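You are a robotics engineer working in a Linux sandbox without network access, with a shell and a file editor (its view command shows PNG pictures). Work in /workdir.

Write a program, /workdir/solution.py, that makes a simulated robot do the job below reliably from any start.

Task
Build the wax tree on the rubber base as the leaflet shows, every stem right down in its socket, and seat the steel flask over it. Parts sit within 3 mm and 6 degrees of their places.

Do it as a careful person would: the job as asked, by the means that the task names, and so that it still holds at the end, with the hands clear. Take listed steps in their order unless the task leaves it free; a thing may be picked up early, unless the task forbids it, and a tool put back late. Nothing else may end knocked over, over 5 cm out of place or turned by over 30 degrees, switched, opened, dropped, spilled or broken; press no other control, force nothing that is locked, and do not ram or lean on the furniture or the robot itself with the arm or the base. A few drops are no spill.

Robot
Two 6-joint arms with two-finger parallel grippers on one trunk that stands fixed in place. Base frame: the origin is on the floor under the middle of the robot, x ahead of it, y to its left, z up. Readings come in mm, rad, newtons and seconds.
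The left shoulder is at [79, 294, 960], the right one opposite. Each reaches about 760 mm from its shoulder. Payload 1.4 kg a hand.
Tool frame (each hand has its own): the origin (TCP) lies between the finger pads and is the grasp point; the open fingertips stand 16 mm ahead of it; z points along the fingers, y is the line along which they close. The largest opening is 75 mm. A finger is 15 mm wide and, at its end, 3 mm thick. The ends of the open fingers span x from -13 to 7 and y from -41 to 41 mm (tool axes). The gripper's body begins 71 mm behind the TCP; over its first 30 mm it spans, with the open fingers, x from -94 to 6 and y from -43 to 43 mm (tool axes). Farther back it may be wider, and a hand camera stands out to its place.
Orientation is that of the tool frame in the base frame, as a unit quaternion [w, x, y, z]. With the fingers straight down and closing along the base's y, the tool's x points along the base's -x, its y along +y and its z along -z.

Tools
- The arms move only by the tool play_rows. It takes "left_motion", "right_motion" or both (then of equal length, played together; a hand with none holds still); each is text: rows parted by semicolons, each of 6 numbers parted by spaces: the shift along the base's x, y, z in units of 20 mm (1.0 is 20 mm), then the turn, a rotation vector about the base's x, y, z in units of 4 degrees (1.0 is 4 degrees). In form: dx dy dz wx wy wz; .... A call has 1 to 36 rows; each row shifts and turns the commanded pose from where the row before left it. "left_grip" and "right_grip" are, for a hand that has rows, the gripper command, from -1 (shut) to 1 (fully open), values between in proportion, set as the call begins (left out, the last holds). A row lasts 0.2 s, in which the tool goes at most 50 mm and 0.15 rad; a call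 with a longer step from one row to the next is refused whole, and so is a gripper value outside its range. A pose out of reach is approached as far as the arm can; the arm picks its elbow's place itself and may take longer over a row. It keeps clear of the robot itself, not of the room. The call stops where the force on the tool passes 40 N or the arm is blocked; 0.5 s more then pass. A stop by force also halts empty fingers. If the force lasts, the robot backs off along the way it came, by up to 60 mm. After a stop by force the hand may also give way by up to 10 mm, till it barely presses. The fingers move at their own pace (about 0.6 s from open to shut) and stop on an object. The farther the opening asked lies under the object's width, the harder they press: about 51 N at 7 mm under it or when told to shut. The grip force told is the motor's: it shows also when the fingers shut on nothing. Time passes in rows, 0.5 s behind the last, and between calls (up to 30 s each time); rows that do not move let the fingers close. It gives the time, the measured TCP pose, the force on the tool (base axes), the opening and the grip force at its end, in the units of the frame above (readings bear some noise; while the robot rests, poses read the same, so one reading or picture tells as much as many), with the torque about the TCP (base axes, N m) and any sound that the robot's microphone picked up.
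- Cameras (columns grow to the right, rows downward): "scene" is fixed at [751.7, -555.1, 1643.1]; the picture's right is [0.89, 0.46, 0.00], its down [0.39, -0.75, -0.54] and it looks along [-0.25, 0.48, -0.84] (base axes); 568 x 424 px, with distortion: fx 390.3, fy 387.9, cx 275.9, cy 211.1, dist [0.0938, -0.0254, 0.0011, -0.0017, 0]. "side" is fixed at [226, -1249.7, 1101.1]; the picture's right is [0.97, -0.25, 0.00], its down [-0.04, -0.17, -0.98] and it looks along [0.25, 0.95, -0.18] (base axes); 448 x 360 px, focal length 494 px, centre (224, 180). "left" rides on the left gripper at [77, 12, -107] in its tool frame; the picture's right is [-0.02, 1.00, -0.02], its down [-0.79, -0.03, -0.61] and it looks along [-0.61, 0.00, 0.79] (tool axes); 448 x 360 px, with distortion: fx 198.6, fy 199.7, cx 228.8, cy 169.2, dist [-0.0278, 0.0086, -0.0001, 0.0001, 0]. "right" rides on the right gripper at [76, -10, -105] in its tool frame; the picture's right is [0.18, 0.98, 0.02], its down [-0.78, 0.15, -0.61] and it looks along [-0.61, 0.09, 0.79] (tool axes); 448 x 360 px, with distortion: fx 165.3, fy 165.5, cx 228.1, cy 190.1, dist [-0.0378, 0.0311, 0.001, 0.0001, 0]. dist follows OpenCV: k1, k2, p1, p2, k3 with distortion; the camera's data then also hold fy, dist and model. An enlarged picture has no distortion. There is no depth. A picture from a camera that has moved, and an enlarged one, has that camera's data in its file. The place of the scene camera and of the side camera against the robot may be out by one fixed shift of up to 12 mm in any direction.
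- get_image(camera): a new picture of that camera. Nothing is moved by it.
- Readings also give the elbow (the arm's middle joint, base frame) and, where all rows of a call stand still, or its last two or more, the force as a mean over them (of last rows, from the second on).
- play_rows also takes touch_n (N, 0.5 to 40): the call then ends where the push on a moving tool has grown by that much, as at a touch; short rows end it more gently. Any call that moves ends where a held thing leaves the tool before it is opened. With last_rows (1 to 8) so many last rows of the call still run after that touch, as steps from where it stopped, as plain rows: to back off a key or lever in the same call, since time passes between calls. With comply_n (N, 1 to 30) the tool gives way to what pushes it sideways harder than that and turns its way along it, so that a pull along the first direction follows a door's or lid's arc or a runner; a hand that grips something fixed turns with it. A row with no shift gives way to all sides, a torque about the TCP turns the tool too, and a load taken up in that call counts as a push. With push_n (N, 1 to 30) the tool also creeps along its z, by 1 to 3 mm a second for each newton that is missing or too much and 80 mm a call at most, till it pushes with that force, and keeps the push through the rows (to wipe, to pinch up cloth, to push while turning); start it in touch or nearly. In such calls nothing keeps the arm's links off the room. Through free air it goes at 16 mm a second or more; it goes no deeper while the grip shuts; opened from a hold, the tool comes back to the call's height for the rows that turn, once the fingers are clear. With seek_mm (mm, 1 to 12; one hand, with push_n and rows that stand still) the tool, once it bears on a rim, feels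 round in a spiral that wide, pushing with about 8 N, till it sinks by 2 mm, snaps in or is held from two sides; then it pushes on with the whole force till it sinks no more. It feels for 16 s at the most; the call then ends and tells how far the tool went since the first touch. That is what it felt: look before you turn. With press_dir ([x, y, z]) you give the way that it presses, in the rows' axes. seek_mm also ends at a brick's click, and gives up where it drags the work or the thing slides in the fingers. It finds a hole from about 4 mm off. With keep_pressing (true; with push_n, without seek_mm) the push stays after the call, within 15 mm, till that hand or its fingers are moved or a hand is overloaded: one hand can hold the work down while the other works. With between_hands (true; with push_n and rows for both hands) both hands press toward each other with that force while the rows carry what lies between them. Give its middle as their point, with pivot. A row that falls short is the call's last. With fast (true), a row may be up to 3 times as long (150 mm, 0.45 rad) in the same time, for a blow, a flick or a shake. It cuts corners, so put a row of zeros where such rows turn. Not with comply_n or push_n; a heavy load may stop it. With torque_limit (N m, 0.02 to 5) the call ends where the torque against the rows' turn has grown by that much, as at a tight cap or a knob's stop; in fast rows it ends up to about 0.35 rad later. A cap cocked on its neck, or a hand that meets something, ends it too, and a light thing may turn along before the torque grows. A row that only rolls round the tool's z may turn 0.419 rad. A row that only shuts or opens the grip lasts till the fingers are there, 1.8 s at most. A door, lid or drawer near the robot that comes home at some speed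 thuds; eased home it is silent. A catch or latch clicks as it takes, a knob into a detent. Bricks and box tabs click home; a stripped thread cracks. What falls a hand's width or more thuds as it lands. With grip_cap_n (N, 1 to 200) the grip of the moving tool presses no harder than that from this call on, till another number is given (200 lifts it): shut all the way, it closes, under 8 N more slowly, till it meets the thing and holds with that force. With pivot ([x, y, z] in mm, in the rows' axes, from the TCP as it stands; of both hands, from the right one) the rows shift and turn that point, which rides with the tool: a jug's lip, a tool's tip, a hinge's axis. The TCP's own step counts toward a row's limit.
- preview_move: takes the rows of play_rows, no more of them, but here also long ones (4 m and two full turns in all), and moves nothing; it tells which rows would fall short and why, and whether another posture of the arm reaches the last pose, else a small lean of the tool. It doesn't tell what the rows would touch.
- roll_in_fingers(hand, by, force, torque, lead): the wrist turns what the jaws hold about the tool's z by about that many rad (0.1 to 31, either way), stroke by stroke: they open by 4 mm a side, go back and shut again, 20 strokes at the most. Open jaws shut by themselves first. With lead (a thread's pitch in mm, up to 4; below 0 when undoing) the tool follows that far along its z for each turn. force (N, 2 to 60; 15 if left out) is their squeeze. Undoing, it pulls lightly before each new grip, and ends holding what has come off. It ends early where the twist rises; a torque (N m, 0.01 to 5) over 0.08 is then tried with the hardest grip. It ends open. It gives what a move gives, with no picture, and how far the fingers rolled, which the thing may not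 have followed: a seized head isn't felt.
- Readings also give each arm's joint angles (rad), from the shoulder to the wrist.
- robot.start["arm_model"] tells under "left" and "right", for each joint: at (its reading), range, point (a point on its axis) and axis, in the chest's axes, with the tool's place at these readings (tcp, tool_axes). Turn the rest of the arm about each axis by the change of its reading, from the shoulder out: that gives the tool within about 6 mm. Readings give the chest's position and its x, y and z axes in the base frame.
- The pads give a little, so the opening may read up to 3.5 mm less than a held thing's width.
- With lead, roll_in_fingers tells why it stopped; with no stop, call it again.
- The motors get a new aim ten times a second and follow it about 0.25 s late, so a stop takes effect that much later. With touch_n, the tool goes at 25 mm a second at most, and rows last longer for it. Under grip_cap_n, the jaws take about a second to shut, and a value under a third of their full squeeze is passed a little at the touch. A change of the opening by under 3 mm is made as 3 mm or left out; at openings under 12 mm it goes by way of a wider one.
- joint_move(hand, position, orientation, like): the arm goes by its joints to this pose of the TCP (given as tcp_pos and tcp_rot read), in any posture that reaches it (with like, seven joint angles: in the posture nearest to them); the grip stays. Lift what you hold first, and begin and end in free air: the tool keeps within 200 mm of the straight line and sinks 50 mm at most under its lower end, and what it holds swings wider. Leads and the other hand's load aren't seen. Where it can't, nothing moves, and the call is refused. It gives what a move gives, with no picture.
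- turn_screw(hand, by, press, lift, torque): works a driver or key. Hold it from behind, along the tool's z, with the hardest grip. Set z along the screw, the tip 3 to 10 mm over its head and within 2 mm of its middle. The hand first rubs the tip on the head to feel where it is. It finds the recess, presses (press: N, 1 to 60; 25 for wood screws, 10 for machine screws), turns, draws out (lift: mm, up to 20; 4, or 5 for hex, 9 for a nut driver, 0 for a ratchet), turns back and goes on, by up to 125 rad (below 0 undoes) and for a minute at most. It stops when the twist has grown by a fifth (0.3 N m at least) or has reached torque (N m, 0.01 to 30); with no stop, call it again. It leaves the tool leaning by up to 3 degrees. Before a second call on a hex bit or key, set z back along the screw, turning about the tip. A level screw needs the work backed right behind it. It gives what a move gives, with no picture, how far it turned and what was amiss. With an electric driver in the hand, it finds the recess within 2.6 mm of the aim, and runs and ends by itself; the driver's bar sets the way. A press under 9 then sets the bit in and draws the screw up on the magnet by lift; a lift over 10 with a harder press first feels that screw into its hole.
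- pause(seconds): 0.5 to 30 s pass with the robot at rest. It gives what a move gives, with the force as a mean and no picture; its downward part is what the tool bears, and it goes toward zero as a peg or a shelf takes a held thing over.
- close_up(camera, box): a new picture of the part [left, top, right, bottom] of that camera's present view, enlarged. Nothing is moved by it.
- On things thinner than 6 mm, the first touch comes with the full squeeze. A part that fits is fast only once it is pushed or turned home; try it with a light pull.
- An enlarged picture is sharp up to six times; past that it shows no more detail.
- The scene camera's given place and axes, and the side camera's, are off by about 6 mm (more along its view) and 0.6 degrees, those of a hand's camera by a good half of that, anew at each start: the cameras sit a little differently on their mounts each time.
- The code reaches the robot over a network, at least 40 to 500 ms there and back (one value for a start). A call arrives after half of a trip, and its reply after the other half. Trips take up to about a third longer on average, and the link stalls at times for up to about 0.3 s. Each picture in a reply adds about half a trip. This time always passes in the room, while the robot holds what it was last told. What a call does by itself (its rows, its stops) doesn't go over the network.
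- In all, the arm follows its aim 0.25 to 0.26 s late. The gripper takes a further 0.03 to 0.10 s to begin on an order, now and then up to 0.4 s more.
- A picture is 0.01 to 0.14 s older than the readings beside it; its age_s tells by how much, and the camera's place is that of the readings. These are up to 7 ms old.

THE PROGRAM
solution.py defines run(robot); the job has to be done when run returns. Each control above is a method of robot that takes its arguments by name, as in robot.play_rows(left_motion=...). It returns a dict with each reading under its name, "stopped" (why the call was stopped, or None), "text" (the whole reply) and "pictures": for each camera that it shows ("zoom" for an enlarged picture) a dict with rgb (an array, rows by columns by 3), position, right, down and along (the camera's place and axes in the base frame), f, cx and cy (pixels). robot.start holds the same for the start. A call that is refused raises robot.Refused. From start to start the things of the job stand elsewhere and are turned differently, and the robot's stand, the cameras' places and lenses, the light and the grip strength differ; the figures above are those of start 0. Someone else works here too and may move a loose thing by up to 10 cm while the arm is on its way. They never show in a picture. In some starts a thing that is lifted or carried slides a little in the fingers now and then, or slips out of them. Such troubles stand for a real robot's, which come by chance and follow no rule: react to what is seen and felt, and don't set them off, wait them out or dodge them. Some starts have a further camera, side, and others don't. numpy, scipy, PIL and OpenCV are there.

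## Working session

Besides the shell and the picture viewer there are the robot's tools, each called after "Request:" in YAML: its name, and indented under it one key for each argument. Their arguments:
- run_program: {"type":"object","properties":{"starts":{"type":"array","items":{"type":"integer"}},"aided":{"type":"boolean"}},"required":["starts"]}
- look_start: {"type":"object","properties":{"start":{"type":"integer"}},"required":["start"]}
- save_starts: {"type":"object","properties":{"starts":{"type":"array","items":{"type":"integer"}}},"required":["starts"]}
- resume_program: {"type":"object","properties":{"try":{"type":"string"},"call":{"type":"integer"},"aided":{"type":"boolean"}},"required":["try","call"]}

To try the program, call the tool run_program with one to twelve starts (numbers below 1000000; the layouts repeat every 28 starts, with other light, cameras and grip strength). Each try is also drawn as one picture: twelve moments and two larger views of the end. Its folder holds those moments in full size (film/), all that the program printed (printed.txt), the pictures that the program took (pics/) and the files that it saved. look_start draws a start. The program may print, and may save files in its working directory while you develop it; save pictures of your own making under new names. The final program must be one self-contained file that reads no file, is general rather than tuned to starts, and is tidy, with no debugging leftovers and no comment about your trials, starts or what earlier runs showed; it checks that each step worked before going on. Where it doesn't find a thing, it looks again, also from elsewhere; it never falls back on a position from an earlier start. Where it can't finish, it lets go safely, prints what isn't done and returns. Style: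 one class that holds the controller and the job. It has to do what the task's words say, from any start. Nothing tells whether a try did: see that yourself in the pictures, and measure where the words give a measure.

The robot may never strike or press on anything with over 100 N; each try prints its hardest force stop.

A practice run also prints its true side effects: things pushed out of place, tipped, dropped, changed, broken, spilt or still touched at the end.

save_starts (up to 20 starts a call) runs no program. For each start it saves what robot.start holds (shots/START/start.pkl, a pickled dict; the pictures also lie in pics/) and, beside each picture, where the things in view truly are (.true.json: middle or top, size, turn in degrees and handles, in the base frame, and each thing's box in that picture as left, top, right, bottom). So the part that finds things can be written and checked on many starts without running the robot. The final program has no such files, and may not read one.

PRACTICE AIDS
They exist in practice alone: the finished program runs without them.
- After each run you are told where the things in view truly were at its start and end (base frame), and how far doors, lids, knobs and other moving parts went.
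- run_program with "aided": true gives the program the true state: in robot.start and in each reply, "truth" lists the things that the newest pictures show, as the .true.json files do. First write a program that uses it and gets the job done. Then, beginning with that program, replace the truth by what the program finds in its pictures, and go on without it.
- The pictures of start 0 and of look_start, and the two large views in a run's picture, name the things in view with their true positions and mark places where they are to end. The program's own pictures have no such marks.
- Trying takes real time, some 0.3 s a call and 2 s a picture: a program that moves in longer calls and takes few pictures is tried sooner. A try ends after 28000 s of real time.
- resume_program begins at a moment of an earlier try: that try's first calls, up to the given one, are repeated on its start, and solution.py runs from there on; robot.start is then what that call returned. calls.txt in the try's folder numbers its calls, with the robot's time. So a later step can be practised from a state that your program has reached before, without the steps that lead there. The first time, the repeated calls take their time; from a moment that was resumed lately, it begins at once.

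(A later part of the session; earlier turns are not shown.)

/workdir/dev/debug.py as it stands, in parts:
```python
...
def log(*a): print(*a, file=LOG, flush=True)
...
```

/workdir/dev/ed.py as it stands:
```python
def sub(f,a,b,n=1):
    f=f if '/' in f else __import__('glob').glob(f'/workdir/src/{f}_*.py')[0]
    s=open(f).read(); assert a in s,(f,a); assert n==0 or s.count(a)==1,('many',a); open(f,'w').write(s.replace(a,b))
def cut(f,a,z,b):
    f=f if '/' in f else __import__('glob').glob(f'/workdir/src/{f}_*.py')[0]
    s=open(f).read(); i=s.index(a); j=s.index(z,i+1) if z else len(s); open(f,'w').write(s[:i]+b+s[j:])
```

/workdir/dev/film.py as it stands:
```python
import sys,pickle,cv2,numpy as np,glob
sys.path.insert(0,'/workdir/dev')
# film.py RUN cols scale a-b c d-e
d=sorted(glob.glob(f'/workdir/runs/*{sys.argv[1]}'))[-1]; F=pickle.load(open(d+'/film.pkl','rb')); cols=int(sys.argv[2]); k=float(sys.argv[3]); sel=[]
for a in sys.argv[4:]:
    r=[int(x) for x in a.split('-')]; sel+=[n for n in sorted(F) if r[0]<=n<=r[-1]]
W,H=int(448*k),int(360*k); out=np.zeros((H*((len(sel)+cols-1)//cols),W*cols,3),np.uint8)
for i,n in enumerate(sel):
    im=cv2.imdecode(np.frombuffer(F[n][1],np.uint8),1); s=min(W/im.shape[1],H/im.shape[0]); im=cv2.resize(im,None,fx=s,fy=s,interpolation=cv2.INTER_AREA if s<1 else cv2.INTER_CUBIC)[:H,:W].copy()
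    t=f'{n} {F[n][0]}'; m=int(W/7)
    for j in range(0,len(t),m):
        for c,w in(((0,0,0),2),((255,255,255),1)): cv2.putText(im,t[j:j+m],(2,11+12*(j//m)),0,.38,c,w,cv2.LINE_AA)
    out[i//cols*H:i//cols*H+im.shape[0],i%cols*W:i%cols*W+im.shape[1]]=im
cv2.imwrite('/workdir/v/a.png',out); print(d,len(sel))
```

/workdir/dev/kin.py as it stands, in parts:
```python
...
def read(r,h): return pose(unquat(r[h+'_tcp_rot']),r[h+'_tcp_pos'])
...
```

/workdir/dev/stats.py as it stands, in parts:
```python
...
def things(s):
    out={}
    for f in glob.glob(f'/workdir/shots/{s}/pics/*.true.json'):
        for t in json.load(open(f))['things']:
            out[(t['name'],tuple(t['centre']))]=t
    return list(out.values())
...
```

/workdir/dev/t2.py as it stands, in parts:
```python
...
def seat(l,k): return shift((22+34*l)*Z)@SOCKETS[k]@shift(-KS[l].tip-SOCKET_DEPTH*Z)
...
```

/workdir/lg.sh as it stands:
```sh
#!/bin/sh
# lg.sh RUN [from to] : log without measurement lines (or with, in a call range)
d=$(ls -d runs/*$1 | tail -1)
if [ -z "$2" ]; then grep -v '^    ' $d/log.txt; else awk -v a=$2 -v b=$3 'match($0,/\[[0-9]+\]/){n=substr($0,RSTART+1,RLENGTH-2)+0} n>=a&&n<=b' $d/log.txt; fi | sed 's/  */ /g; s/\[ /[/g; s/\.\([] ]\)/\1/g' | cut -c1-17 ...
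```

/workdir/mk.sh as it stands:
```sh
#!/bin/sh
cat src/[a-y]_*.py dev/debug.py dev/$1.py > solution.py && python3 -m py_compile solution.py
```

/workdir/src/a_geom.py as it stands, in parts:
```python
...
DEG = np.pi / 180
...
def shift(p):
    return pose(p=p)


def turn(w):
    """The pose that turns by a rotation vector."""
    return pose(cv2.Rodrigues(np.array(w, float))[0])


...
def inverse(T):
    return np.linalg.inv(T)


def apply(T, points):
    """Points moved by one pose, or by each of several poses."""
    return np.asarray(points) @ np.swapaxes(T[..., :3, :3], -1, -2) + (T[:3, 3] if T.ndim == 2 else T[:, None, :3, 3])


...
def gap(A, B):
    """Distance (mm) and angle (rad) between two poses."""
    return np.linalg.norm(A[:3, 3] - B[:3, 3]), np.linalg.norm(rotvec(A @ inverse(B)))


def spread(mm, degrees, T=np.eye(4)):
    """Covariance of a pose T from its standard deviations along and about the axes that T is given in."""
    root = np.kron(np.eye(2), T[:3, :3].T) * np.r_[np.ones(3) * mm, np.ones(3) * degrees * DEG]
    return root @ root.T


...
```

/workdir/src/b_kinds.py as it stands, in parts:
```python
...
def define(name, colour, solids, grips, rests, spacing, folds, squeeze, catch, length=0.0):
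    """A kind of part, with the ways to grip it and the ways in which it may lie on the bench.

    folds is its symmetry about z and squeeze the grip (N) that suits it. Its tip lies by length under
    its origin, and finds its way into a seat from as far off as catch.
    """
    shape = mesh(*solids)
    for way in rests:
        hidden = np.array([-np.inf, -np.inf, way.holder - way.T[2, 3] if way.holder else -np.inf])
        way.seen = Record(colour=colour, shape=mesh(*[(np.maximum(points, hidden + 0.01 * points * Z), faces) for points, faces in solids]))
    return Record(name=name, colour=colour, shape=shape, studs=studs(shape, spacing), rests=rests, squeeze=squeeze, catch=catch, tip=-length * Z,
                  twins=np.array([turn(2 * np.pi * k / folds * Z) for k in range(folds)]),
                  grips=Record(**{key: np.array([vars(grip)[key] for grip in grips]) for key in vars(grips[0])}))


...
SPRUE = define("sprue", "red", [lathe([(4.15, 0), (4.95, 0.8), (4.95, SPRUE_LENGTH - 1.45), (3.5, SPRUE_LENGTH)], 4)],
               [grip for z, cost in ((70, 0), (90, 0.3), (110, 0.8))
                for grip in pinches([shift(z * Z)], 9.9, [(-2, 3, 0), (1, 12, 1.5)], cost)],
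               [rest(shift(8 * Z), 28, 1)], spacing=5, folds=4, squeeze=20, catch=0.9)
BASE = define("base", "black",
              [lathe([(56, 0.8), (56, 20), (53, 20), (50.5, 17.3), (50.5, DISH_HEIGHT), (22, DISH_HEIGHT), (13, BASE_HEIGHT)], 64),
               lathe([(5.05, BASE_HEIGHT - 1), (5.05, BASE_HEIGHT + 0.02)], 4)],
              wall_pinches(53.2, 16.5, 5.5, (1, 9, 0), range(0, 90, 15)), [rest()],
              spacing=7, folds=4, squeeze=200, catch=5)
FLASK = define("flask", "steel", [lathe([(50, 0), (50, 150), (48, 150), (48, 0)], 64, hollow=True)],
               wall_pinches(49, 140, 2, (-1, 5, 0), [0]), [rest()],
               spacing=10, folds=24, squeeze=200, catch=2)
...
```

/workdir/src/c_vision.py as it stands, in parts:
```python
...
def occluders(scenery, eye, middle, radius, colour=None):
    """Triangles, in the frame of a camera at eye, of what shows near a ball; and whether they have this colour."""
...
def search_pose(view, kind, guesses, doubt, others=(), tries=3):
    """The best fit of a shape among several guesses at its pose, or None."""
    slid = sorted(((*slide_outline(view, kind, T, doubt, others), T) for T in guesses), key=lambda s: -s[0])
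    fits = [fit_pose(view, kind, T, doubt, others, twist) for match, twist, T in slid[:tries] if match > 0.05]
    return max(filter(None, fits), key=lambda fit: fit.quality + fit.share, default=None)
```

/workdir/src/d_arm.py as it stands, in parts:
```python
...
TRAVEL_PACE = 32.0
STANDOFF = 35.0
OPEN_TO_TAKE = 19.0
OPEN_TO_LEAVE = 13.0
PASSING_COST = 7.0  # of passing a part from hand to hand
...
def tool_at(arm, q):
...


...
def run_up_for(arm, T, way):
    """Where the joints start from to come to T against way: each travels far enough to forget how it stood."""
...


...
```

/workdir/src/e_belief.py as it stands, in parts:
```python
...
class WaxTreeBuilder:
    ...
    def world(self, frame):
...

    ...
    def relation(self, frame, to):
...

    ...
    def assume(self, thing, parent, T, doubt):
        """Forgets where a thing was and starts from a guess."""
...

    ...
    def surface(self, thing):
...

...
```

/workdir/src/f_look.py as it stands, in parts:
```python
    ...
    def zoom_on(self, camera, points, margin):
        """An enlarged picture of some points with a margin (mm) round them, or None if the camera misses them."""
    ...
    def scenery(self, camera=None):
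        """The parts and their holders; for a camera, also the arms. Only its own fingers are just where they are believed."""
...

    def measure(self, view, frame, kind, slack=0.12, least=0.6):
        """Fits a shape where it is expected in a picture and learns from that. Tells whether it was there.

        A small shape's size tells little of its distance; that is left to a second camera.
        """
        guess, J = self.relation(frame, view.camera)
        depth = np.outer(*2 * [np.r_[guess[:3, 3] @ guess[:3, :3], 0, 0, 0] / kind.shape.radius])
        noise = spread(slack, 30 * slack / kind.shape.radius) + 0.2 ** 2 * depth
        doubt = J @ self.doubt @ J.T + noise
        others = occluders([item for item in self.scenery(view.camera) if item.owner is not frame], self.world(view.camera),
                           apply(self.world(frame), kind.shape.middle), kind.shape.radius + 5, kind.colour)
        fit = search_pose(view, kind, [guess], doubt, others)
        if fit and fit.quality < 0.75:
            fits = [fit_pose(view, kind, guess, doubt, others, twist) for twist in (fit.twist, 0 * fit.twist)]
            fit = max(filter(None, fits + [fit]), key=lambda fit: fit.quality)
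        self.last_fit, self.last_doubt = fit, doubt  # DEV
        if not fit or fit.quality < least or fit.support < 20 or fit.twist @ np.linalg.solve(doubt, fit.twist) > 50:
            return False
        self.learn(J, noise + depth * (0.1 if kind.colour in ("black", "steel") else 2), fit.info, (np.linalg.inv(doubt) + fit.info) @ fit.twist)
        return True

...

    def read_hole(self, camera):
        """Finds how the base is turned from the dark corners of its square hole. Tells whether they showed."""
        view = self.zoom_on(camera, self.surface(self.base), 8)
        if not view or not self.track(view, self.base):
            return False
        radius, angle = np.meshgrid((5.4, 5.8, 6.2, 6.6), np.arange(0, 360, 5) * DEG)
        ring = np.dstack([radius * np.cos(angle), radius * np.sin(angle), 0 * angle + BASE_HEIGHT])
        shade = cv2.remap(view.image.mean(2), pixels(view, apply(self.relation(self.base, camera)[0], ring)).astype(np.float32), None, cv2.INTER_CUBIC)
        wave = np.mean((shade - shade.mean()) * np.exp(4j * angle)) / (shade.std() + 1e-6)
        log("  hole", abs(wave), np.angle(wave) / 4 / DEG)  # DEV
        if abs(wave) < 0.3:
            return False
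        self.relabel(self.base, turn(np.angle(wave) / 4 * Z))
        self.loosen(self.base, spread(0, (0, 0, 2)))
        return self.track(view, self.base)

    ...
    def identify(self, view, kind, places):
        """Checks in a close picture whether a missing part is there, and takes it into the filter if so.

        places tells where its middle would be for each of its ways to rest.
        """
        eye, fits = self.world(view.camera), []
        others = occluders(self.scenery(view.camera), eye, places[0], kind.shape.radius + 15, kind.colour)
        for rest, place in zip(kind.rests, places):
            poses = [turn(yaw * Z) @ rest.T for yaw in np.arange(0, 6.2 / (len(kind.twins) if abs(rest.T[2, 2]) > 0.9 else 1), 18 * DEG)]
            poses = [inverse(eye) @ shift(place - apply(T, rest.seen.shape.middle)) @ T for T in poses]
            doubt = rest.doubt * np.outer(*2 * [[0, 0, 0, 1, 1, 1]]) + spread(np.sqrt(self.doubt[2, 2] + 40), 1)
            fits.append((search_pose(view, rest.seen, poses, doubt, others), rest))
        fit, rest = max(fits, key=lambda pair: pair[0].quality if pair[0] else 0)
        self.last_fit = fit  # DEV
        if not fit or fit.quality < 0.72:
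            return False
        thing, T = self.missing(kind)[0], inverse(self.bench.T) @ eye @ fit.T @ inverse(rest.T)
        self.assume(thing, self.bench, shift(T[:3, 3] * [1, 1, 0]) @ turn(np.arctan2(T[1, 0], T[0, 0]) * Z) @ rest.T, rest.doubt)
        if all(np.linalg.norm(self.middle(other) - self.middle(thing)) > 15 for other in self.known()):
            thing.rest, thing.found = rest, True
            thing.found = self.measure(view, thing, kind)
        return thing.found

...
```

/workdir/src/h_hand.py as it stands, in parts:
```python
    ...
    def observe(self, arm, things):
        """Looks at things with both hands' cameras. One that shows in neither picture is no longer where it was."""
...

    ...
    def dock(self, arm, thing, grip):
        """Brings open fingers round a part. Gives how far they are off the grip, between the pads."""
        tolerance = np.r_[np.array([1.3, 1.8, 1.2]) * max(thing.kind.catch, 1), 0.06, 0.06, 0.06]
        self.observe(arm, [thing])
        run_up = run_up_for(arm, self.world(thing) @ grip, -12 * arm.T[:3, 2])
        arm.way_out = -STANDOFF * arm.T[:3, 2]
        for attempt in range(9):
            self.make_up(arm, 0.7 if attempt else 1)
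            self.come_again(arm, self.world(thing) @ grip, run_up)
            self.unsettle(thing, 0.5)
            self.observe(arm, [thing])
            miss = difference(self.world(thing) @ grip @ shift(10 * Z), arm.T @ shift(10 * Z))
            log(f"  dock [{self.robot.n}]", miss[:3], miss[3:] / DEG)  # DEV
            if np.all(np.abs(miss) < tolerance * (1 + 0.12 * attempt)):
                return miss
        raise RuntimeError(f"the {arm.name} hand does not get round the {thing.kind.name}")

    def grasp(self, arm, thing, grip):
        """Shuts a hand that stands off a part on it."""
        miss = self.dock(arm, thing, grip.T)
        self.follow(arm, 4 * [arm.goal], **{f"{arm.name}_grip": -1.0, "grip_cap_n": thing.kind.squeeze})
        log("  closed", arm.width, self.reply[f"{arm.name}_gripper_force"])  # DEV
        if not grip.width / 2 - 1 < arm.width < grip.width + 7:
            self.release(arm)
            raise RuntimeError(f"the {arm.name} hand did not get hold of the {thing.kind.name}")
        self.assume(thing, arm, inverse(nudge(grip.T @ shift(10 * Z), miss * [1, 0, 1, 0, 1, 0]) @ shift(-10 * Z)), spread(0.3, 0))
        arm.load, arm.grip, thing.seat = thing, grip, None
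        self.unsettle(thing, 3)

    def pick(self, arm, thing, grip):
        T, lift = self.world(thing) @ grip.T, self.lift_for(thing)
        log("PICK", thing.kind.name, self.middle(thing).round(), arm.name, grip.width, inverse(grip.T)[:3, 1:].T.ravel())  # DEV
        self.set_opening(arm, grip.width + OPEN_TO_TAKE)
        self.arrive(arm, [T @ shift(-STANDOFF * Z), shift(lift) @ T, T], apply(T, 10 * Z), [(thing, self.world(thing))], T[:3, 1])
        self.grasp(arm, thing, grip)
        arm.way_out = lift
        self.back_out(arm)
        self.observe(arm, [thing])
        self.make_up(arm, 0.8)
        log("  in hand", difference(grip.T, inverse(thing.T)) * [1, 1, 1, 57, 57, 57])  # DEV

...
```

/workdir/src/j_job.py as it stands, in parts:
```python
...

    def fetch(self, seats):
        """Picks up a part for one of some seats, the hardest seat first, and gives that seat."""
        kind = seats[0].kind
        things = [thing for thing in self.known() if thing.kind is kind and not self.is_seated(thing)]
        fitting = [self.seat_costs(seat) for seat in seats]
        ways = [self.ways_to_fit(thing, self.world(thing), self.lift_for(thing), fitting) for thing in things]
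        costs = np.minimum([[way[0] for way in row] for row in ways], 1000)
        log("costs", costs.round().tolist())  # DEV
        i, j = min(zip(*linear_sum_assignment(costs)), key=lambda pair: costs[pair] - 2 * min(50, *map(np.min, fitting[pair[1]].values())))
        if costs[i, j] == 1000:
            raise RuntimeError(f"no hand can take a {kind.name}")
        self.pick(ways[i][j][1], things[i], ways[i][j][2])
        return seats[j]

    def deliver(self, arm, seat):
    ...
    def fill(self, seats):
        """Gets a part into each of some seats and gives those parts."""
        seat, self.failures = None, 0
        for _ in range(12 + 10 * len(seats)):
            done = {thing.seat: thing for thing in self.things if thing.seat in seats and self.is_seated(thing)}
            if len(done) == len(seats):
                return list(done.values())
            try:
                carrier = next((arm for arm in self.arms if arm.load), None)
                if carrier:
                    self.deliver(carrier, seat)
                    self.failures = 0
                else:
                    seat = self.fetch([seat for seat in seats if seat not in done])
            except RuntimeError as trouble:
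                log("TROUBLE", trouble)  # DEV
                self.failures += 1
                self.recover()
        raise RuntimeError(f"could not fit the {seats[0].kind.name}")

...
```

```bash
cd /workdir; ./lg.sh 023_start8 | head -70; ./lg.sh 023_start13 | grep -v '^ fit' | head -60
```

```text
 hole 0.4673231732182651 -43.538044888382935
missing []
site [395.24 -123.28] 30.98721898179801 [380 -55] 22.93882079527934 [2.2 5.2 4.1 3.5 4.1 3.8]
costs [[4.0]]
PICK base [395 -123 752] right 5.5 [0 1 -0 -0 0 -1 1 53.2 25.5]
 dock [113] [-1.53 -3.34 -0.4 ] [0.4 -0.33 0.12]
 closed 5.8 52.6
 in hand [-0.64 -0.16 -0.27 0.15 -0.46 -2.72]
 direct 1.3594445670525377 passing inf
SET base [380 -55 742.13] right
costs [[3.0]]
PICK sprue [431 -325 809] right 9.9 [0.98 -0 -0.17 -0.17 0 -0.98 10.16 0 71.94]
 dock [143] [1.83 -0.79 -1.19] [0.35 0.29 0.89]
 dock [146] [-0.3 -1.2 -0.73] [0.45 0.3 0.94]
 closed 13.3 16.4
 in hand [0.41 0.18 -0.3 -0.14 -0.73 -0.85]
 direct 1.0707295690411591 passing inf
INSERT sprue right [0 0 1]
 fit [155] [4.4 -6.9 37.8] [-1.1 -0.1 2.6] F [1 0 1] lag [-1.5 3.5 2.7]
TROUBLE the sprue is not where it was
 direct 3.2084201593827086 passing inf
INSERT sprue right [0 0 1]
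 fit [168] [-2.2 -2.1 34.5] [-0.9 0.3 -0.1] F [-1 -2 -1] lag [-0.2 -1.7 4 ]
 fit [171] [-3.3 1.7 18.1] [1.4 1.2 4.9] F [-0 -1 -0] lag [0 -2.1 0.3]
 fit [174] [0.8 -0.5 18.3] [0.2 -0.6 0.7] F [2 2 0] lag [-0.5 0.2 0 ]
 fit [177] [1 0.5 18.7] [0.2 -0 0.4] F [1 1 1] lag [0.2 1 -0.9]
TROUBLE the sprue is not where it was
 direct 3.582362322738206 passing inf
INSERT sprue right [0 0 1]
 fit [190] [0.9 -1.5 36.3] [-0.8 0.2 -0.6] F [0 0 -1] lag [0.1 1.3 1.7]
 fit [193] [-1 0.9 19.5] [1.1 -0.4 -0.5] F [2 1 1] lag [-0.9 -1.3 -1.4]
 fit [196] [0.5 0.3 20.8] [-0.2 -0.3 -0.7] F [-0 0 0] lag [0.2 0.2 -3 ]
 fit [199] [2.6 0.3 14.1] [0.1 -1 -1 ] F [1 0 5] lag [-0.3 1.9 -6.7]
 fit [203] [1.1 -0.1 20.8] [0.4 -0.6 -0.1] F [-0 1 1] lag [-1.1 0.1 -2.6]
 fit [206] [-1.8 1 19.6] [0.1 0.4 -1.9] F [-0 1 0] lag [0.9 -1.3 -1.2]
 fit [209] [0.9 -1 18.3] [0.2 -0.3 -0.7] F [0 0 1] lag [-1.2 0.6 0 ]
 fit [212] [1 1.1 19.4] [-0.1 -0.5 -2.4] F [1 0 0] lag [1.2 0.6 -1.2]
 fit [215] [0.3 0.3 17.1] [0.4 -0.6 -1.7] F [-0 -0 0] lag [-0 -0.3 1.1]
 fit [218] [2 0 16.4] [0.1 -1.6 -4.1] F [0 0 2] lag [-1.1 0.5 -4.2]
 fit [222] [-0.2 0.5 15.4] [-0.2 1.6 -5.6] F [-1 -1 0] lag [-0.3 0.6 -5.1]
 fit [226] [-0.7 1.1 13.6] [0.8 0.4 -6.4] F [-1 -1 3] lag [-0.3 0.1 -4.6]
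 fit [230] [-0.4 1.2 17.5] [-0.2 0.4 -0.6] F [0 0 1] lag [1.1 -0 -0.1]
 fit [233] [-0.8 -1 20.5] [-0.7 0.3 -7.8] F [0 -0 1] lag [-0.6 -0.2 -1 ]
 fit [236] [0.6 1.2 16.8] [0.3 -0.5 -0.1] F [-1 -0 -0] lag [0.9 0.1 1.3]
 fit [239] [0.2 2 17.7] [1.3 1.2 -0.6] F [-1 -0 0] lag [0.3 1.5 0.4]
 fit [242] [-0.3 -0 19.2] [0.4 0.2 -0.3] F [-1 -0 1] lag [-0.6 -0.4 -1.1]
 fit [245] [2.1 -0.2 14.7] [1.2 0.1 -0 ] F [-0 1 2] lag [-3.4 1.5 -4.8]
 fit [249] [4.5 -0.5 15 ] [0.9 -0.5 -0.4] F [-2 -0 0] lag [-4.1 2.4 -4.4]
 fit [253] [-1.2 0.9 18.3] [0.7 0.7 0.1] F [-0 0 1] lag [0.1 -0.4 -0.3]
 fit [256] [0.3 -0.3 18.6] [0 -0.1 -0.2] F [1 1 2] lag [-0.4 -0 -0.4]
 fit [259] [1.8 -0.6 14.3] [0.2 -0.3 -0 ] F [-0 0 0] lag [-2.4 1.2 -3.6]
 fit [263] [2.6 -0.8 14.1] [0.7 -0.5 -0.5] F [-2 -1 1] lag [-3.6 1 -3.9]
 fit [267] [2.7 -2.6 18.6] [-1.5 -1 0.2] F [-0 -0 0] lag [-0.5 1 0.4]
 fit [270] [-1.7 1.2 17.5] [0.5 0.6 0 ] F [0 0 1] lag [0.9 -0.7 0 ]
 fit [273] [0.2 -0.6 18.2] [-0.1 0.1 0.1] F [-0 1 1] lag [-0.5 -0 -0 ]
 fit [276] [0.5 0.6 13.9] [0.6 0.2 0 ] F [-2 -0 2] lag [-1.4 0.7 -3.5]
 fit [280] [3.2 -0.9 13.4] [0.8 -0.5 -0.1] F [1 -0 0] lag [-3.9 1.4 -3.5]
 fit [284] [-0.6 0.5 17.6] [1.3 0.7 -0.2] F [-0 0 2] lag [-1.2 -0.4 0.4]
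 fit [287] [-0.3 0.6 12.8] [1.3 0.7 -0.1] F [-0 0 2] lag [-2 0.1 -1.6]
 fit [290] [0.9 -1.1 13 ] [0.1 -0.4 -0.2] F [1 1 2] lag [-2.8 -0.1 -4.4]
 fit [294] [3.1 -1.1 12.8] [0.4 -0.5 -0.3] F [2 1 2] lag [-3.8 1.5 -3.7]
TROUBLE the sprue does not go in
Traceback (most recent call last):
 File "solution.py", line 1656, in fill
 File "solution.py", line 1638, in deliver
 File "solution.py", line 1457, in insert
RuntimeError: the sprue does not go in

During handling of the above exception, another exception occurred:

 hole 0.5022842013182065 17.15107933103499
missing []
site [332.81 -86.32] 34.96203099884478 [375 -40] 23.162580853629578 [2.2 5.3 3.9 3.5 4.1 4.2]
costs [[4.0]]
PICK base [333 -86 748] right 5.5 [0.26 0.97 -0 -0 -0 -1 1 -53.2 25.5 ]
 dock [113] [-2.6 1.66 -0.59] [-0.03 -0.55 -0.01]
 closed 5.6 50.2
 in hand [-0.43 0.24 -0.33 -0.27 0.06 4.06]
 direct 1.3569512707644669 passing inf
SET base [375 -40 738.84] right
costs [[3.0]]
PICK sprue [503 -246 808] right 9.9 [-0.94 0 0.34 -0.34 0 -0.94 21.94 -0 68.78]
 dock [140] [1.88 -0.13 0.71] [0.17 -0.11 1.6 ]
 dock [143] [1.08 -0.75 -1.04] [0.41 -0.11 1.53]
 closed 9.2 26.8
 in hand [0.84 -0.29 -0.15 0.88 0.35 2.41]
 direct 0.9953067752229489 passing inf
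INSERT sprue right [-0 -0 1]
costs [[7.0], [7.0], [7.0]]
PICK hub [475 -171 756] left 16.1 [-0 1 0 -0.77 0 -0.64 22.45 0 27 ]
 dock [203] [-1.56 -1.66 -2.86] [0.25 -0.01 0.56]
 dock [206] [-0.01 -0.61 -1.3 ] [0.01 -0.27 0.07]
 closed 15.7 10.6
 in hand [0.26 -0.02 -0.65 -0.27 -0.27 -0.11]
 direct 4.611319399955893 passing inf
INSERT hub left [0.01 0 1 ]
costs [[20.0, 23.0, 19.0, 19.0], [21.0, 20.0, 19.0, 20.0], [21.0, 24.0, 20.0, 21.0], [24.0, 21.0, 21.0, 22.0]]
PICK signet ring [317 238 744] left 22.9 [-0 0 -1 1 -0 -0 4.5 -0 13.3]
 dock [261] [0.68 -1.54 -0.72] [-0.12 -0.13 -0.29]
[262] !! ["left joints allow a turn about the tool's z of: [1.571, -2.618]", 'heard: crack']
 closed 15.0 16.4
TROUBLE the signet ring is not where it was
Traceback (most recent call last):
 File "solution.py", line 1786, in run
 File "solution.py", line 1796, in main
 File "solution.py", line 1718, in build
 File "solution.py", line 1656, in fill
 File "solution.py", line 1627, in deliver
AttributeError: 'NoneType' object has no attribute 'kind'
```

```bash
cd /workdir && grep -n sprue runs/023_start8/log.txt | head -24 | cut -c1-130; python3 dev/film.py 023_start8 4 0.85 136-160
```

```text
30:      [19] scene sprue - NO 
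31:    [19] identify scene sprue [ 435. -303.  810.] None False
32:    [20] identify scene sprue [527. -41. 810.] 0.18 False
49:    [45] identify left sprue [ 414. -272.  820.] 0.38 False
50:      [46] left sprue q0.85 n157 m0 [-1.4  1.9  0.   0.   0.   0.3]
51:    [46] identify left sprue [ 461. -369.  820.] 0.85 True
55:      [55] right sprue - NO 
65:      [71] left sprue - NO 
73:      [82] right sprue q0.68 n143 m25** [-24.4  35.8   2.6  -0.1  -0.    4. ]
102:      [122] right sprue - NO 
107:      [127] left sprue - NO 
114:PICK sprue [ 431. -325.  809.] right 9.9 [ 0.98 -0.   -0.17 -0.17  0.   -0.98 10.16  0.   71.94]
115:      [139] right sprue q0.62 n146 m2** [-2.7  0.7 -2.1  0.   0.7  0.9]
116:      [140] left sprue q0.91 n211 m1 [-0.1  0.8  1.4 -0.  -0.   0.1]
117:      [142] right sprue q0.61 n164 m4** [-0.8  0.5 -0.3 -0.   0.2  1.3]
118:      [143] left sprue q0.94 n262 m3 [-0.5  1.4  1.8 -0.   0.  -0. ]
120:      [145] right sprue q0.61 n166 m4** [-0.5  0.9  0.2  0.   0.   1.2]
121:      [146] left sprue q0.95 n265 m3 [-0.4  1.7  1.5  0.  -0.  -0.1]
124:      [149] right sprue q0.51 n133 m9 NO [-2.1 -4.1  0.6 -3.3  0.1 -0. ]
125:      [150] left sprue q0.87 n181 m3 [-2.7  0.3  1.1  1.2  0.4 -0.9]
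128:INSERT sprue right [0. 0. 1.]
130:      [154] right sprue q0.54 n87 m8 NO [-2.1 -4.8  0.9 -3.7  0.4  0.9]
132:      [155] left sprue q0.88 n84 m16 [ 1.2 -5.2  1.2 -0.8 -0.1  2.8]
135:      [157] right sprue q0.33 n64 m3 NO [ 2.7 -0.6  0.6 -0.6 -2.  -0.1]
/workdir/runs/023_start8 13
```

View /workdir/v/a.png

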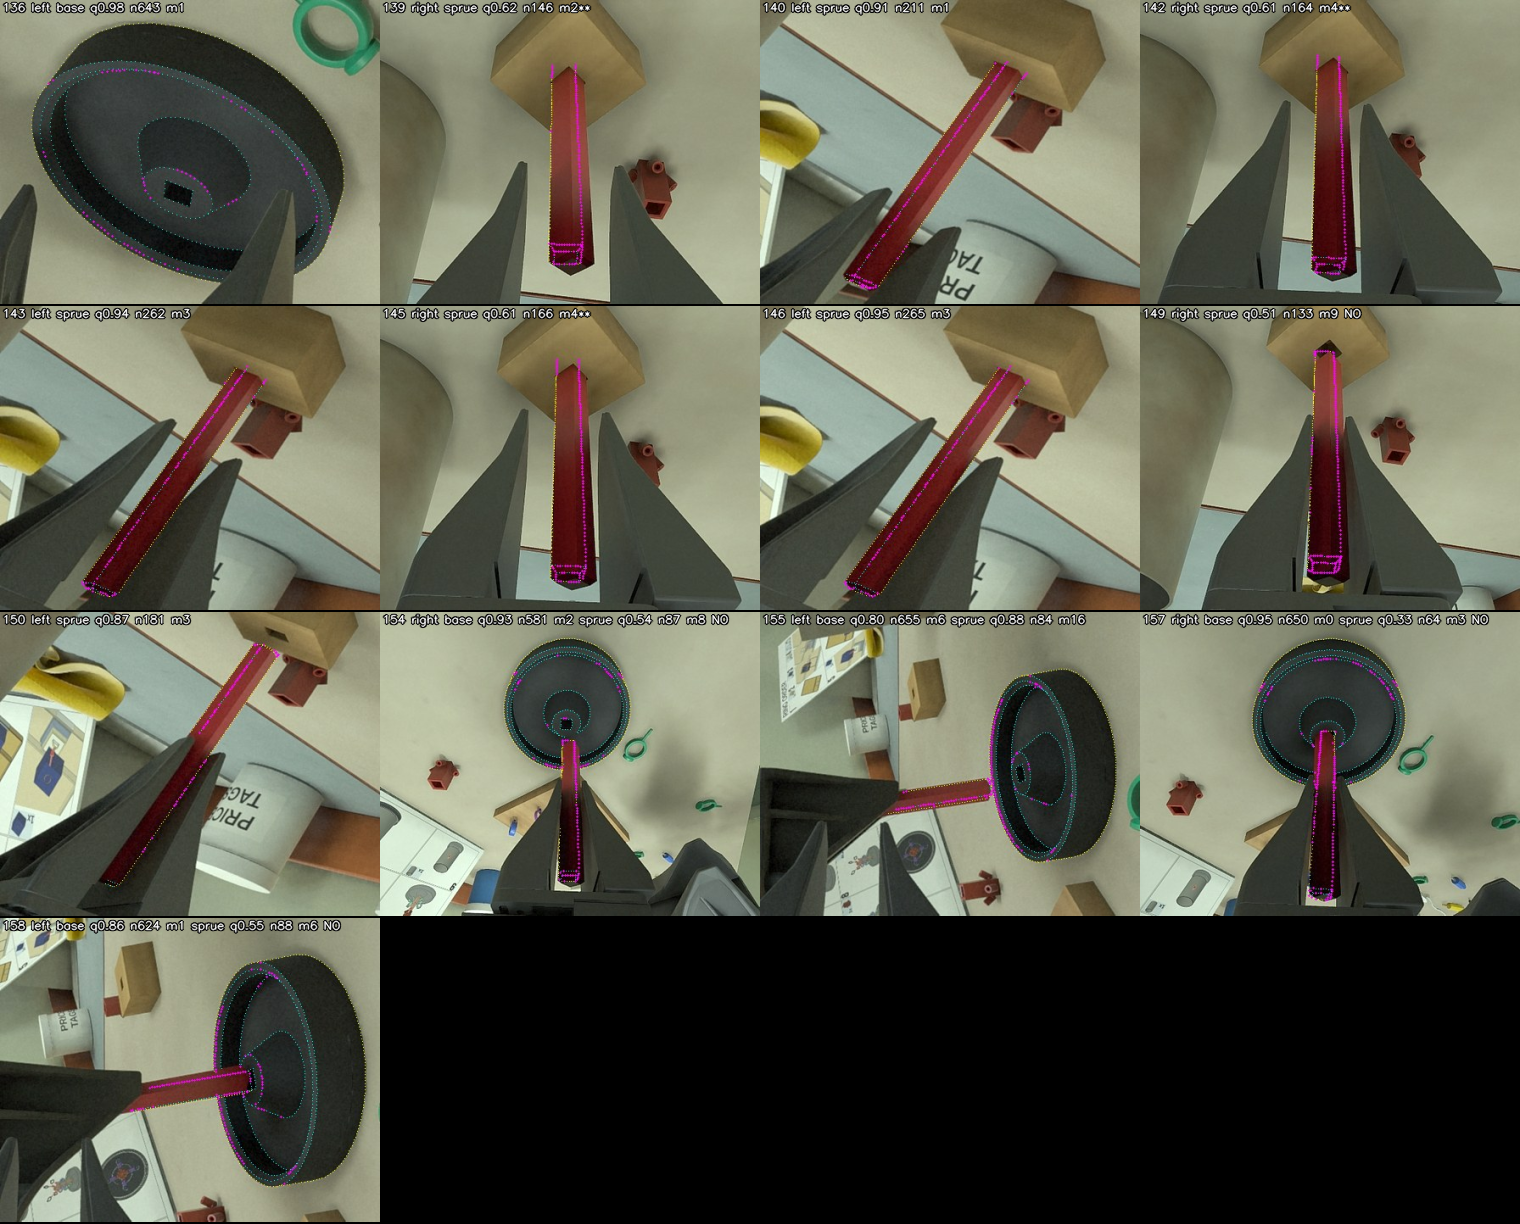

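```bash
cd /workdir && cat > solution.py <<'EOF'
def run(robot):
    z=";".join(["0 0 0 0 0 0"]*5)
    def go(**k):
        r=robot.play_rows(left_motion=z,**k); print(k,r['clock'],r['left_gripper_width'],r['left_gripper_force'],r.get('heard')); return r
    for cap in (2,3,4,6,8,10,12):
        go(left_grip=-1.0,grip_cap_n=cap); r=go()
        robot.play_rows(left_motion=z,left_grip=0.1)
EOF
sed -n 219,224p runs/023_start14/calls.txt | cut -c1-120
```

```text
219 360.4 s play_rows
220 360.6 s close_up
221 361.0 s close_up
222 364.1 s play_rows
223 366.8 s play_rows
224 367.0 s close_up
```

Request:
resume_program:
  try: "023_start14"
  call: 221

```text
start 14: the program ran to its end; ended at 409 s after 21 calls; force stops 0; side effects: tree signet3 broken; picture: runs/024_start14/film.png
truly, at the start (base frame, mm): rubber sprue base middle [418.0, 10.0, 745.0], turned -54.0 degrees; square wax sprue middle [561.0, -162.0, 802.0], turned 125.0 degrees; wax sprue hub middle [261.0, -162.0, 751.0], turned -144.0 degrees; signet ring pattern middle [259.0, 140.0, 737.0], turned 47.0 degrees; signet ring pattern middle [584.0, 129.0, 737.0], turned 165.0 degrees; signet ring pattern middle [255.0, 71.0, 737.0], turned 24.0 degrees; signet ring pattern middle [564.0, 345.0, 737.0], turned 70.0 degrees; wax sprue hub middle [507.0, -110.0, 751.0], turned 178.0 degrees; wide band pattern middle [502.0, 252.0, 758.0], turned -84.0 degrees; wide band pattern middle [502.0, 208.0, 758.0], turned 168.0 degrees; wide band pattern middle [503.0, 164.0, 758.0], turned -157.0 degrees; wide band pattern middle [451.0, 163.0, 758.0], turned -31.0 degrees; wax sprue hub middle [437.0, -154.0, 751.0], turned -101.0 degrees; solitaire pattern middle [501.0, 296.0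, 759.0], turned 36.0 degrees; solitaire pattern middle [449.0, 295.0, 759.0], turned 76.0 degrees; solitaire pattern middle [450.0, 251.0, 759.0], turned -70.0 degrees
truly, at the end (base frame, mm): rubber sprue base middle [372.0, 40.0, 745.0], turned -45.0 degrees; square wax sprue middle [372.0, 40.0, 800.0], turned -135.0 degrees; wax sprue hub middle [261.0, -162.0, 751.0], turned -144.0 degrees; signet ring pattern middle [259.0, 140.0, 737.0], turned 47.0 degrees; signet ring pattern middle [584.0, 129.0, 737.0], turned 165.0 degrees; signet ring pattern middle [255.0, 71.0, 737.0], turned 24.0 degrees; signet ring pattern middle [564.0, 342.0, 737.0], turned 65.0 degrees; wax sprue hub middle [372.0, 40.0, 773.0], turned -135.0 degrees; wide band pattern middle [502.0, 252.0, 758.0], turned -84.0 degrees; wide band pattern middle [502.0, 208.0, 758.0], turned 168.0 degrees; wide band pattern middle [503.0, 164.0, 758.0], turned -157.0 degrees; wide band pattern middle [451.0, 163.0, 758.0], turned -31.0 degrees; wax sprue hub middle [437.0, -154.0, 751.0], turned -101.0 degrees; solitaire pattern middle [501.0, 296.0, 759.0], turned 36.0 degrees; solitaire pattern middle [449.0, 295.0, 759.0], turned 76.0 degrees; solitaire pattern middle [450.0, 251.0, 759.0], turned -70.0 degrees
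{'left_grip': -1.0, 'grip_cap_n': 2} 364.2 21.5 3.6 None
{} 366.0 21.5 3.6 None
{'left_grip': -1.0, 'grip_cap_n': 3} 371.0 20.7 2.4 None
{} 372.8 20.7 2.4 None
{'left_grip': -1.0, 'grip_cap_n': 4} 377.7 20.4 3.3 None
{} 379.4 20.4 3.6 None
{'left_grip': -1.0, 'grip_cap_n': 6} 384.5 18.9 6.5 None
{} 386.2 18.9 7.2 None
{'left_grip': -1.0, 'grip_cap_n': 8} 391.3 18.9 7.1 crack
{} 393.0 18.5 7.7 None
{'left_grip': -1.0, 'grip_cap_n': 10} 398.1 16.6 8.5 None
{} 399.8 16.6 8.4 None
{'left_grip': -1.0, 'grip_cap_n': 12} 405.1 16.6 9.2 None
{} 406.9 16.6 8.9 None
```

```bash
cd /workdir; python3 - <<'EOF'
exec(open('/workdir/dev/ed.py').read())
sub('f','''        others = occluders([item for item in self.scenery(view.camera) if item.owner is not frame], self.world(view.camera),
                           apply(self.world(frame), kind.shape.middle), kind.shape.radius + 5, kind.colour)
        fit = search_pose''','''        others = self.in_the_way(view, frame, kind)
        fit = search_pose''')
sub('f','''    def measure(self, view''','''    def in_the_way(self, view, frame, kind):
        return occluders([item for item in self.scenery(view.camera) if item.owner is not frame], self.world(view.camera),
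                         apply(self.world(frame), kind.shape.middle), kind.shape.radius + 5, kind.colour)

    def measure(self, view''')
sub('f','''    def read_hole(self''','''    def check_turn(self, thing):
        """Tries all turns of a part on the bench against both hands' pictures, and takes the one that fits best."""
        spot, rest = shift(thing.T[:3, 3]), thing.rest
        poses = [spot @ turn(yaw * Z) @ inverse(spot) @ thing.T for yaw in rest.yaws]
        scores = np.zeros(len(poses))
        for view in filter(None, (self.zoom_on(arm.camera, self.surface(thing), 15) for arm in self.arms)):
            others, bench = self.in_the_way(view, thing, thing.kind), self.relation(self.bench, view.camera)[0]
            fits = [search_pose(view, rest.seen, [bench @ T], spread(5, (2, 2, 5), T), others) for T in poses]
            scores += [fit.quality + fit.share if fit else 0 for fit in fits]
        log("  turn", scores[0].round(2), scores.argmax(), scores.max().round(2), np.median(scores).round(2))  # DEV
        if scores.max() > scores[0] + 0.1:
            self.assume(thing, self.bench, poses[scores.argmax()], rest.doubt)

    def read_hole(self''')
sub('f','''for yaw in np.arange(0, 6.2 / (len(kind.twins) if abs(rest.T[2, 2]) > 0.9 else 1), 18 * DEG)]''','''for yaw in rest.yaws]''')
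sub('b','''    for way in rests:
''','''    for way in rests:
        way.yaws = np.arange(0, 360 / (folds if abs(way.T[2, 2]) > 0.9 else 1), 15) * DEG
''')
sub('h','''        self.grasp(arm, thing, grip)
        arm.way_out = lift
''','''        if thing.parent is self.bench and thing.kind not in (BASE, FLASK):
            self.check_turn(thing)
        self.grasp(arm, thing, grip)
        arm.way_out = lift
''')
sub('h','''        self.observe(arm, [thing])
        run_up = run_up_for(arm, self.world(thing) @ grip, -12 * arm.T[:3, 2])
''','''        self.observe(arm, [thing])
        distance, angle = gap(tool_at(arm, arm.goal) @ shift(STANDOFF * Z), self.world(thing) @ grip)
        if distance > 20 or angle > 12 * DEG:
            raise RuntimeError(f"the {thing.kind.name} lies otherwise than it seemed")
        run_up = run_up_for(arm, self.world(thing) @ grip, -12 * arm.T[:3, 2])
''')
sub('h','''"grip_cap_n": thing.kind.squeeze}''','''"grip_cap_n": LIGHT_SQUEEZE if grip.rough else thing.kind.squeeze}''')
sub('h','''arm.width < grip.width + 7:''','''arm.width < grip.width + (1.5 if thing.kind is SPRUE else 7):''')
sub('d','''STANDOFF = 35.0
''','''STANDOFF = 35.0
LIGHT_SQUEEZE = 2.5  # N; what a hollow wax part bears across its hole
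''')
sub('j','''        """Picks up a part for one of some seats, the hardest seat first, and gives that seat."""''','''        """Chooses one of some seats, the hardest first, and how to fetch a part for it: (seat, arm, part, grip)."""''')
sub('j','''        self.pick(ways[i][j][1], things[i], ways[i][j][2])
        return seats[j]
''','''        return seats[j], ways[i][j][1], things[i], ways[i][j][2]
''')
sub('j','def fetch(','def choose(')
sub('j','''                    seat = self.fetch([seat for seat in seats if seat not in done])
''','''                    seat, *way = self.choose([seat for seat in seats if seat not in done])
                    self.pick(*way)
''')
EOF
./mk.sh x6; sed -n 1,100p runs/023_start8/log.txt | cut -c1-110 | sed 's/  */ /g' | sed -n 33,75p
```

```text
 [23] identify scene signet ring [ 756. -622. 735.] 0.27 False
 [25] scene signet q0.89 n166 m0 [ 1.6 -4.3 -0.8 -0.1 -0.2 -0.6]
 [25] identify scene signet ring [612. 201. 735.] 0.89 True
 [26] scene signet q0.95 n177 m0 [-0.1 -4.3 -0.4 0.4 -0. 0.4]
 [26] identify scene signet ring [316. 176. 735.] 0.95 True
 [27] scene signet q0.94 n188 m0 [ 0.3 -3.7 -0.6 -0.3 0.1 -0.6]
 [27] identify scene signet ring [469. 261. 735.] 0.94 True
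 [33] left finger q0.79 n238 m6 [-4.3 3.5 0.8 -0.2 0.2 0.6]
 [34] left base q0.97 n694 m9 [ 1.7 20.6 5.9 0.7 1.5 1.6]
 [35] left hub q0.30 n112 m3 NO [-4.4 -4.3 0.7 -0. -0.1 -0.3]
 [36] left hub q0.15 n124 m2 NO [-8.7 3.6 2.9 0. -0.1 -1.6]
 [37] left hub q0.92 n429 m4 [-3.5 2. 1.1 0. 0.1 -1.3]
 [38] left signet q0.94 n185 m1 [-1.3 -2.4 0.7 0.1 -0.2 -0. ]
 [40] identify left flask [772. -4. 817.] 0.52 False
 [41] identify left flask [324. -14. 817.] 0.08 False
 [42] identify left flask [680. 14. 817.] 0.41 False
 [45] identify left sprue [ 414. -272. 820.] 0.38 False
 [46] left sprue q0.85 n157 m0 [-1.4 1.9 0. 0. 0. 0.3]
 [46] identify left sprue [ 461. -369. 820.] 0.85 True
 [52] left finger q0.81 n276 m8 [ 0.2 -0.3 -0.6 -0.3 0.2 -0.7]
 [53] right finger q0.72 n206 m4 [-3.3 -1. -3.8 -0.1 0.2 -0.1]
 [54] right base q0.99 n699 m3 [ 20.9 -10.2 6.8 -0.8 -3. -0.2]
 [55] right sprue - NO 
 [56] right hub q0.87 n285 m2 [-5.3 -2.5 0.1 -0.2 -0.1 -1. ]
 [57] right hub q0.35 n93 m2 NO [-0. -1. 0.3 -0.1 0. -4.9]
 [58] right hub q0.95 n515 m4 [-1.2 0.4 0.6 -0.1 -0.2 -0.1]
 [60] identify right flask [ 295. -265. 815.] 0.15 False
 [61] right flask q0.95 n486 m1 [-0. 0. 0.4 -0.2 -0.1 -0. ]
 [61] identify right flask [ 316. -368. 815.] 0.95 True
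 [67] right finger q0.79 n268 m7 [ 0.3 0.1 -1.2 0.2 0.3 0.6]
 [69] left base q0.55 n216 m1 NO [ 2.3 -0.1 -2.8 0.1 0.3 0.3]
 [70] left flask - NO 
 [71] left sprue - NO 
 [72] left hub - NO 
 [73] left hub - NO 
 [74] left hub - NO 
 [75] left signet - NO 
 [76] left wide b - NO 
 [77] left solita - NO 
 [81] right base q0.93 n557 m4 [ 3.3 6.3 2.1 0.6 -0.5 0.3]
 [82] right sprue q0.68 n143 m25** [-24.4 35.8 2.6 -0.1 -0. 4. ]
 [83] right hub q0.97 n216 m6 [ 2.3 3.4 -2.1 0. -0.2 0.5]
 [87] left signet q0.82 n254 m1 [-3.3 -3.6 2.7 -0.6 0.6 0.2]
```

Request:
run_program:
  starts: [14,8,13]

```text
start 14: the program ran to its end; ended at 852 s after 490 calls; force stops 0; side effects: tree signet0 broken; tree signet3 broken; picture: runs/025_start14/film.png
truly, at the start (base frame, mm): rubber sprue base middle [418.0, 10.0, 745.0], turned -54.0 degrees; square wax sprue middle [561.0, -162.0, 802.0], turned 125.0 degrees; wax sprue hub middle [261.0, -162.0, 751.0], turned -144.0 degrees; signet ring pattern middle [259.0, 140.0, 737.0], turned 47.0 degrees; signet ring pattern middle [584.0, 129.0, 737.0], turned 165.0 degrees; signet ring pattern middle [255.0, 71.0, 737.0], turned 24.0 degrees; signet ring pattern middle [564.0, 345.0, 737.0], turned 70.0 degrees; wax sprue hub middle [507.0, -110.0, 751.0], turned 178.0 degrees; wide band pattern middle [502.0, 252.0, 758.0], turned -84.0 degrees; wide band pattern middle [502.0, 208.0, 758.0], turned 168.0 degrees; wide band pattern middle [503.0, 164.0, 758.0], turned -157.0 degrees; wide band pattern middle [451.0, 163.0, 758.0], turned -31.0 degrees; wax sprue hub middle [437.0, -154.0, 751.0], turned -101.0 degrees; solitaire pattern middle [501.0, 296.0, 759.0], turned 36.0 degrees; solitaire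 pattern middle [449.0, 295.0, 759.0], turned 76.0 degrees; solitaire pattern middle [450.0, 251.0, 759.0], turned -70.0 degrees
truly, at the end (base frame, mm): rubber sprue base middle [368.0, 36.0, 745.0], turned -46.0 degrees; square wax sprue middle [368.0, 36.0, 800.0], turned -136.0 degrees; wax sprue hub middle [261.0, -162.0, 751.0], turned -144.0 degrees; signet ring pattern middle [359.0, -84.0, 737.0], turned -89.0 degrees; signet ring pattern middle [384.0, 52.0, 777.0], turned -136.0 degrees; signet ring pattern middle [351.0, 21.0, 777.0], turned 44.0 degrees; signet ring pattern middle [384.0, 20.0, 777.0], turned -46.0 degrees; wax sprue hub middle [368.0, 37.0, 773.0], turned -136.0 degrees; wide band pattern middle [502.0, 252.0, 758.0], turned -84.0 degrees; wide band pattern middle [502.0, 208.0, 758.0], turned 168.0 degrees; wide band pattern middle [503.0, 164.0, 758.0], turned -157.0 degrees; wide band pattern middle [451.0, 163.0, 758.0], turned -31.0 degrees; wax sprue hub middle [437.0, -154.0, 751.0], turned -101.0 degrees; solitaire pattern middle [501.0, 296.0, 759.0], turned 36.0 degrees; solitaire pattern middle [449.0, 295.0, 759.0], turned 76.0 degrees; solitaire pattern middle [450.0, 251.0, 759.0], turned -70.0 degrees
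RuntimeError: gave up
calls 490 time 918 wait 829

start 8: the program ran to its end; ended at 514 s after 330 calls; force stops 0; side effects: tree signet0 is still touched; picture: runs/025_start8/film.png
truly, at the start (base frame, mm): rubber sprue base middle [401.0, -113.0, 753.0], turned -24.0 degrees; square wax sprue middle [441.0, -312.0, 811.0], turned 134.0 degrees; wax sprue hub middle [496.0, -392.0, 759.0], turned -97.0 degrees; signet ring pattern middle [348.0, 31.0, 746.0], turned 113.0 degrees; signet ring pattern middle [471.0, 276.0, 746.0], turned -98.0 degrees; signet ring pattern middle [314.0, 192.0, 746.0], turned 40.0 degrees; signet ring pattern middle [613.0, 218.0, 746.0], turned -82.0 degrees; wax sprue hub middle [286.0, -228.0, 759.0], turned -90.0 degrees; wide band pattern middle [514.0, 164.0, 767.0], turned -140.0 degrees; wide band pattern middle [552.0, 28.0, 767.0], turned 26.0 degrees; wide band pattern middle [505.0, 77.0, 767.0], turned 130.0 degrees; wide band pattern middle [561.0, 115.0, 767.0], turned 10.0 degrees; wax sprue hub middle [545.0, -89.0, 759.0], turned 45.0 degrees; solitaire pattern middle [566.0, 159.0, 767.0], turned -66.0 degrees; solitaire pattern middle [501.0, 33.0, 767.0], turned 74.0 degrees; solitaire pattern middle [557.0, 71.0, 767.0], turned 96.0 degrees
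truly, at the end (base frame, mm): rubber sprue base middle [387.0, -49.0, 753.0], turned -45.0 degrees; square wax sprue middle [387.0, -49.0, 809.0], turned 44.0 degrees; wax sprue hub middle [496.0, -392.0, 759.0], turned -97.0 degrees; signet ring pattern middle [294.0, 150.0, 984.0], turned -179.0 degrees; signet ring pattern middle [471.0, 276.0, 746.0], turned -98.0 degrees; signet ring pattern middle [314.0, 192.0, 746.0], turned 40.0 degrees; signet ring pattern middle [613.0, 218.0, 746.0], turned -82.0 degrees; wax sprue hub middle [387.0, -49.0, 781.0], turned -49.0 degrees; wide band pattern middle [514.0, 164.0, 767.0], turned -140.0 degrees; wide band pattern middle [552.0, 28.0, 767.0], turned 26.0 degrees; wide band pattern middle [505.0, 77.0, 767.0], turned 130.0 degrees; wide band pattern middle [561.0, 115.0, 767.0], turned 10.0 degrees; wax sprue hub middle [545.0, -89.0, 759.0], turned 45.0 degrees; solitaire pattern middle [566.0, 159.0, 767.0], turned -66.0 degrees; solitaire pattern middle [501.0, 33.0, 767.0], turned 74.0 degrees; solitaire pattern middle [557.0, 71.0, 767.0], turned 96.0 degrees
RuntimeError: gave up
calls 330 time 570 wait 511

start 13: the program ran to its end; ended at 1116 s after 754 calls; force stops 0; side effects: tree trunk is still touched; picture: runs/025_start13/film.png
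truly, at the start (base frame, mm): rubber sprue base middle [335.0, -91.0, 753.0], turned -17.0 degrees; square wax sprue middle [504.0, -250.0, 810.0], turned 169.0 degrees; wax sprue hub middle [319.0, -245.0, 759.0], turned -127.0 degrees; signet ring pattern middle [324.0, 232.0, 745.0], turned -134.0 degrees; signet ring pattern middle [337.0, 38.0, 745.0], turned -139.0 degrees; signet ring pattern middle [492.0, -97.0, 745.0], turned -31.0 degrees; signet ring pattern middle [329.0, 105.0, 745.0], turned -48.0 degrees; wax sprue hub middle [476.0, -176.0, 759.0], turned 88.0 degrees; wide band pattern middle [542.0, 92.0, 766.0], turned 59.0 degrees; wide band pattern middle [485.0, 131.0, 766.0], turned 176.0 degrees; wide band pattern middle [490.0, 87.0, 766.0], turned -87.0 degrees; wide band pattern middle [546.0, 49.0, 766.0], turned 140.0 degrees; wax sprue hub middle [243.0, -239.0, 759.0], turned -107.0 degrees; solitaire pattern middle [495.0, 43.0, 767.0], turned 145.0 degrees; solitaire pattern middle [537.0, 136.0, 767.0], turned 16.0 degrees; solitaire pattern middle [481.0, 174.0, 767.0], turned 135.0 degrees
truly, at the end (base frame, mm): rubber sprue base middle [352.0, -74.0, 753.0], turned 47.0 degrees; square wax sprue middle [352.0, -73.0, 875.0], turned 128.0 degrees; wax sprue hub middle [319.0, -245.0, 759.0], turned -127.0 degrees; signet ring pattern middle [324.0, 232.0, 745.0], turned -134.0 degrees; signet ring pattern middle [337.0, 38.0, 745.0], turned -139.0 degrees; signet ring pattern middle [492.0, -97.0, 745.0], turned -31.0 degrees; signet ring pattern middle [329.0, 105.0, 745.0], turned -48.0 degrees; wax sprue hub middle [476.0, -176.0, 759.0], turned 88.0 degrees; wide band pattern middle [542.0, 92.0, 766.0], turned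 59.0 degrees; wide band pattern middle [485.0, 131.0, 766.0], turned 176.0 degrees; wide band pattern middle [490.0, 87.0, 766.0], turned -87.0 degrees; wide band pattern middle [546.0, 49.0, 766.0], turned 140.0 degrees; wax sprue hub middle [243.0, -239.0, 759.0], turned -107.0 degrees; solitaire pattern middle [495.0, 43.0, 767.0], turned 145.0 degrees; solitaire pattern middle [537.0, 136.0, 767.0], turned 16.0 degrees; solitaire pattern middle [481.0, 174.0, 767.0], turned 135.0 degrees
RuntimeError: gave up
calls 754 time 1413 wait 1279
```

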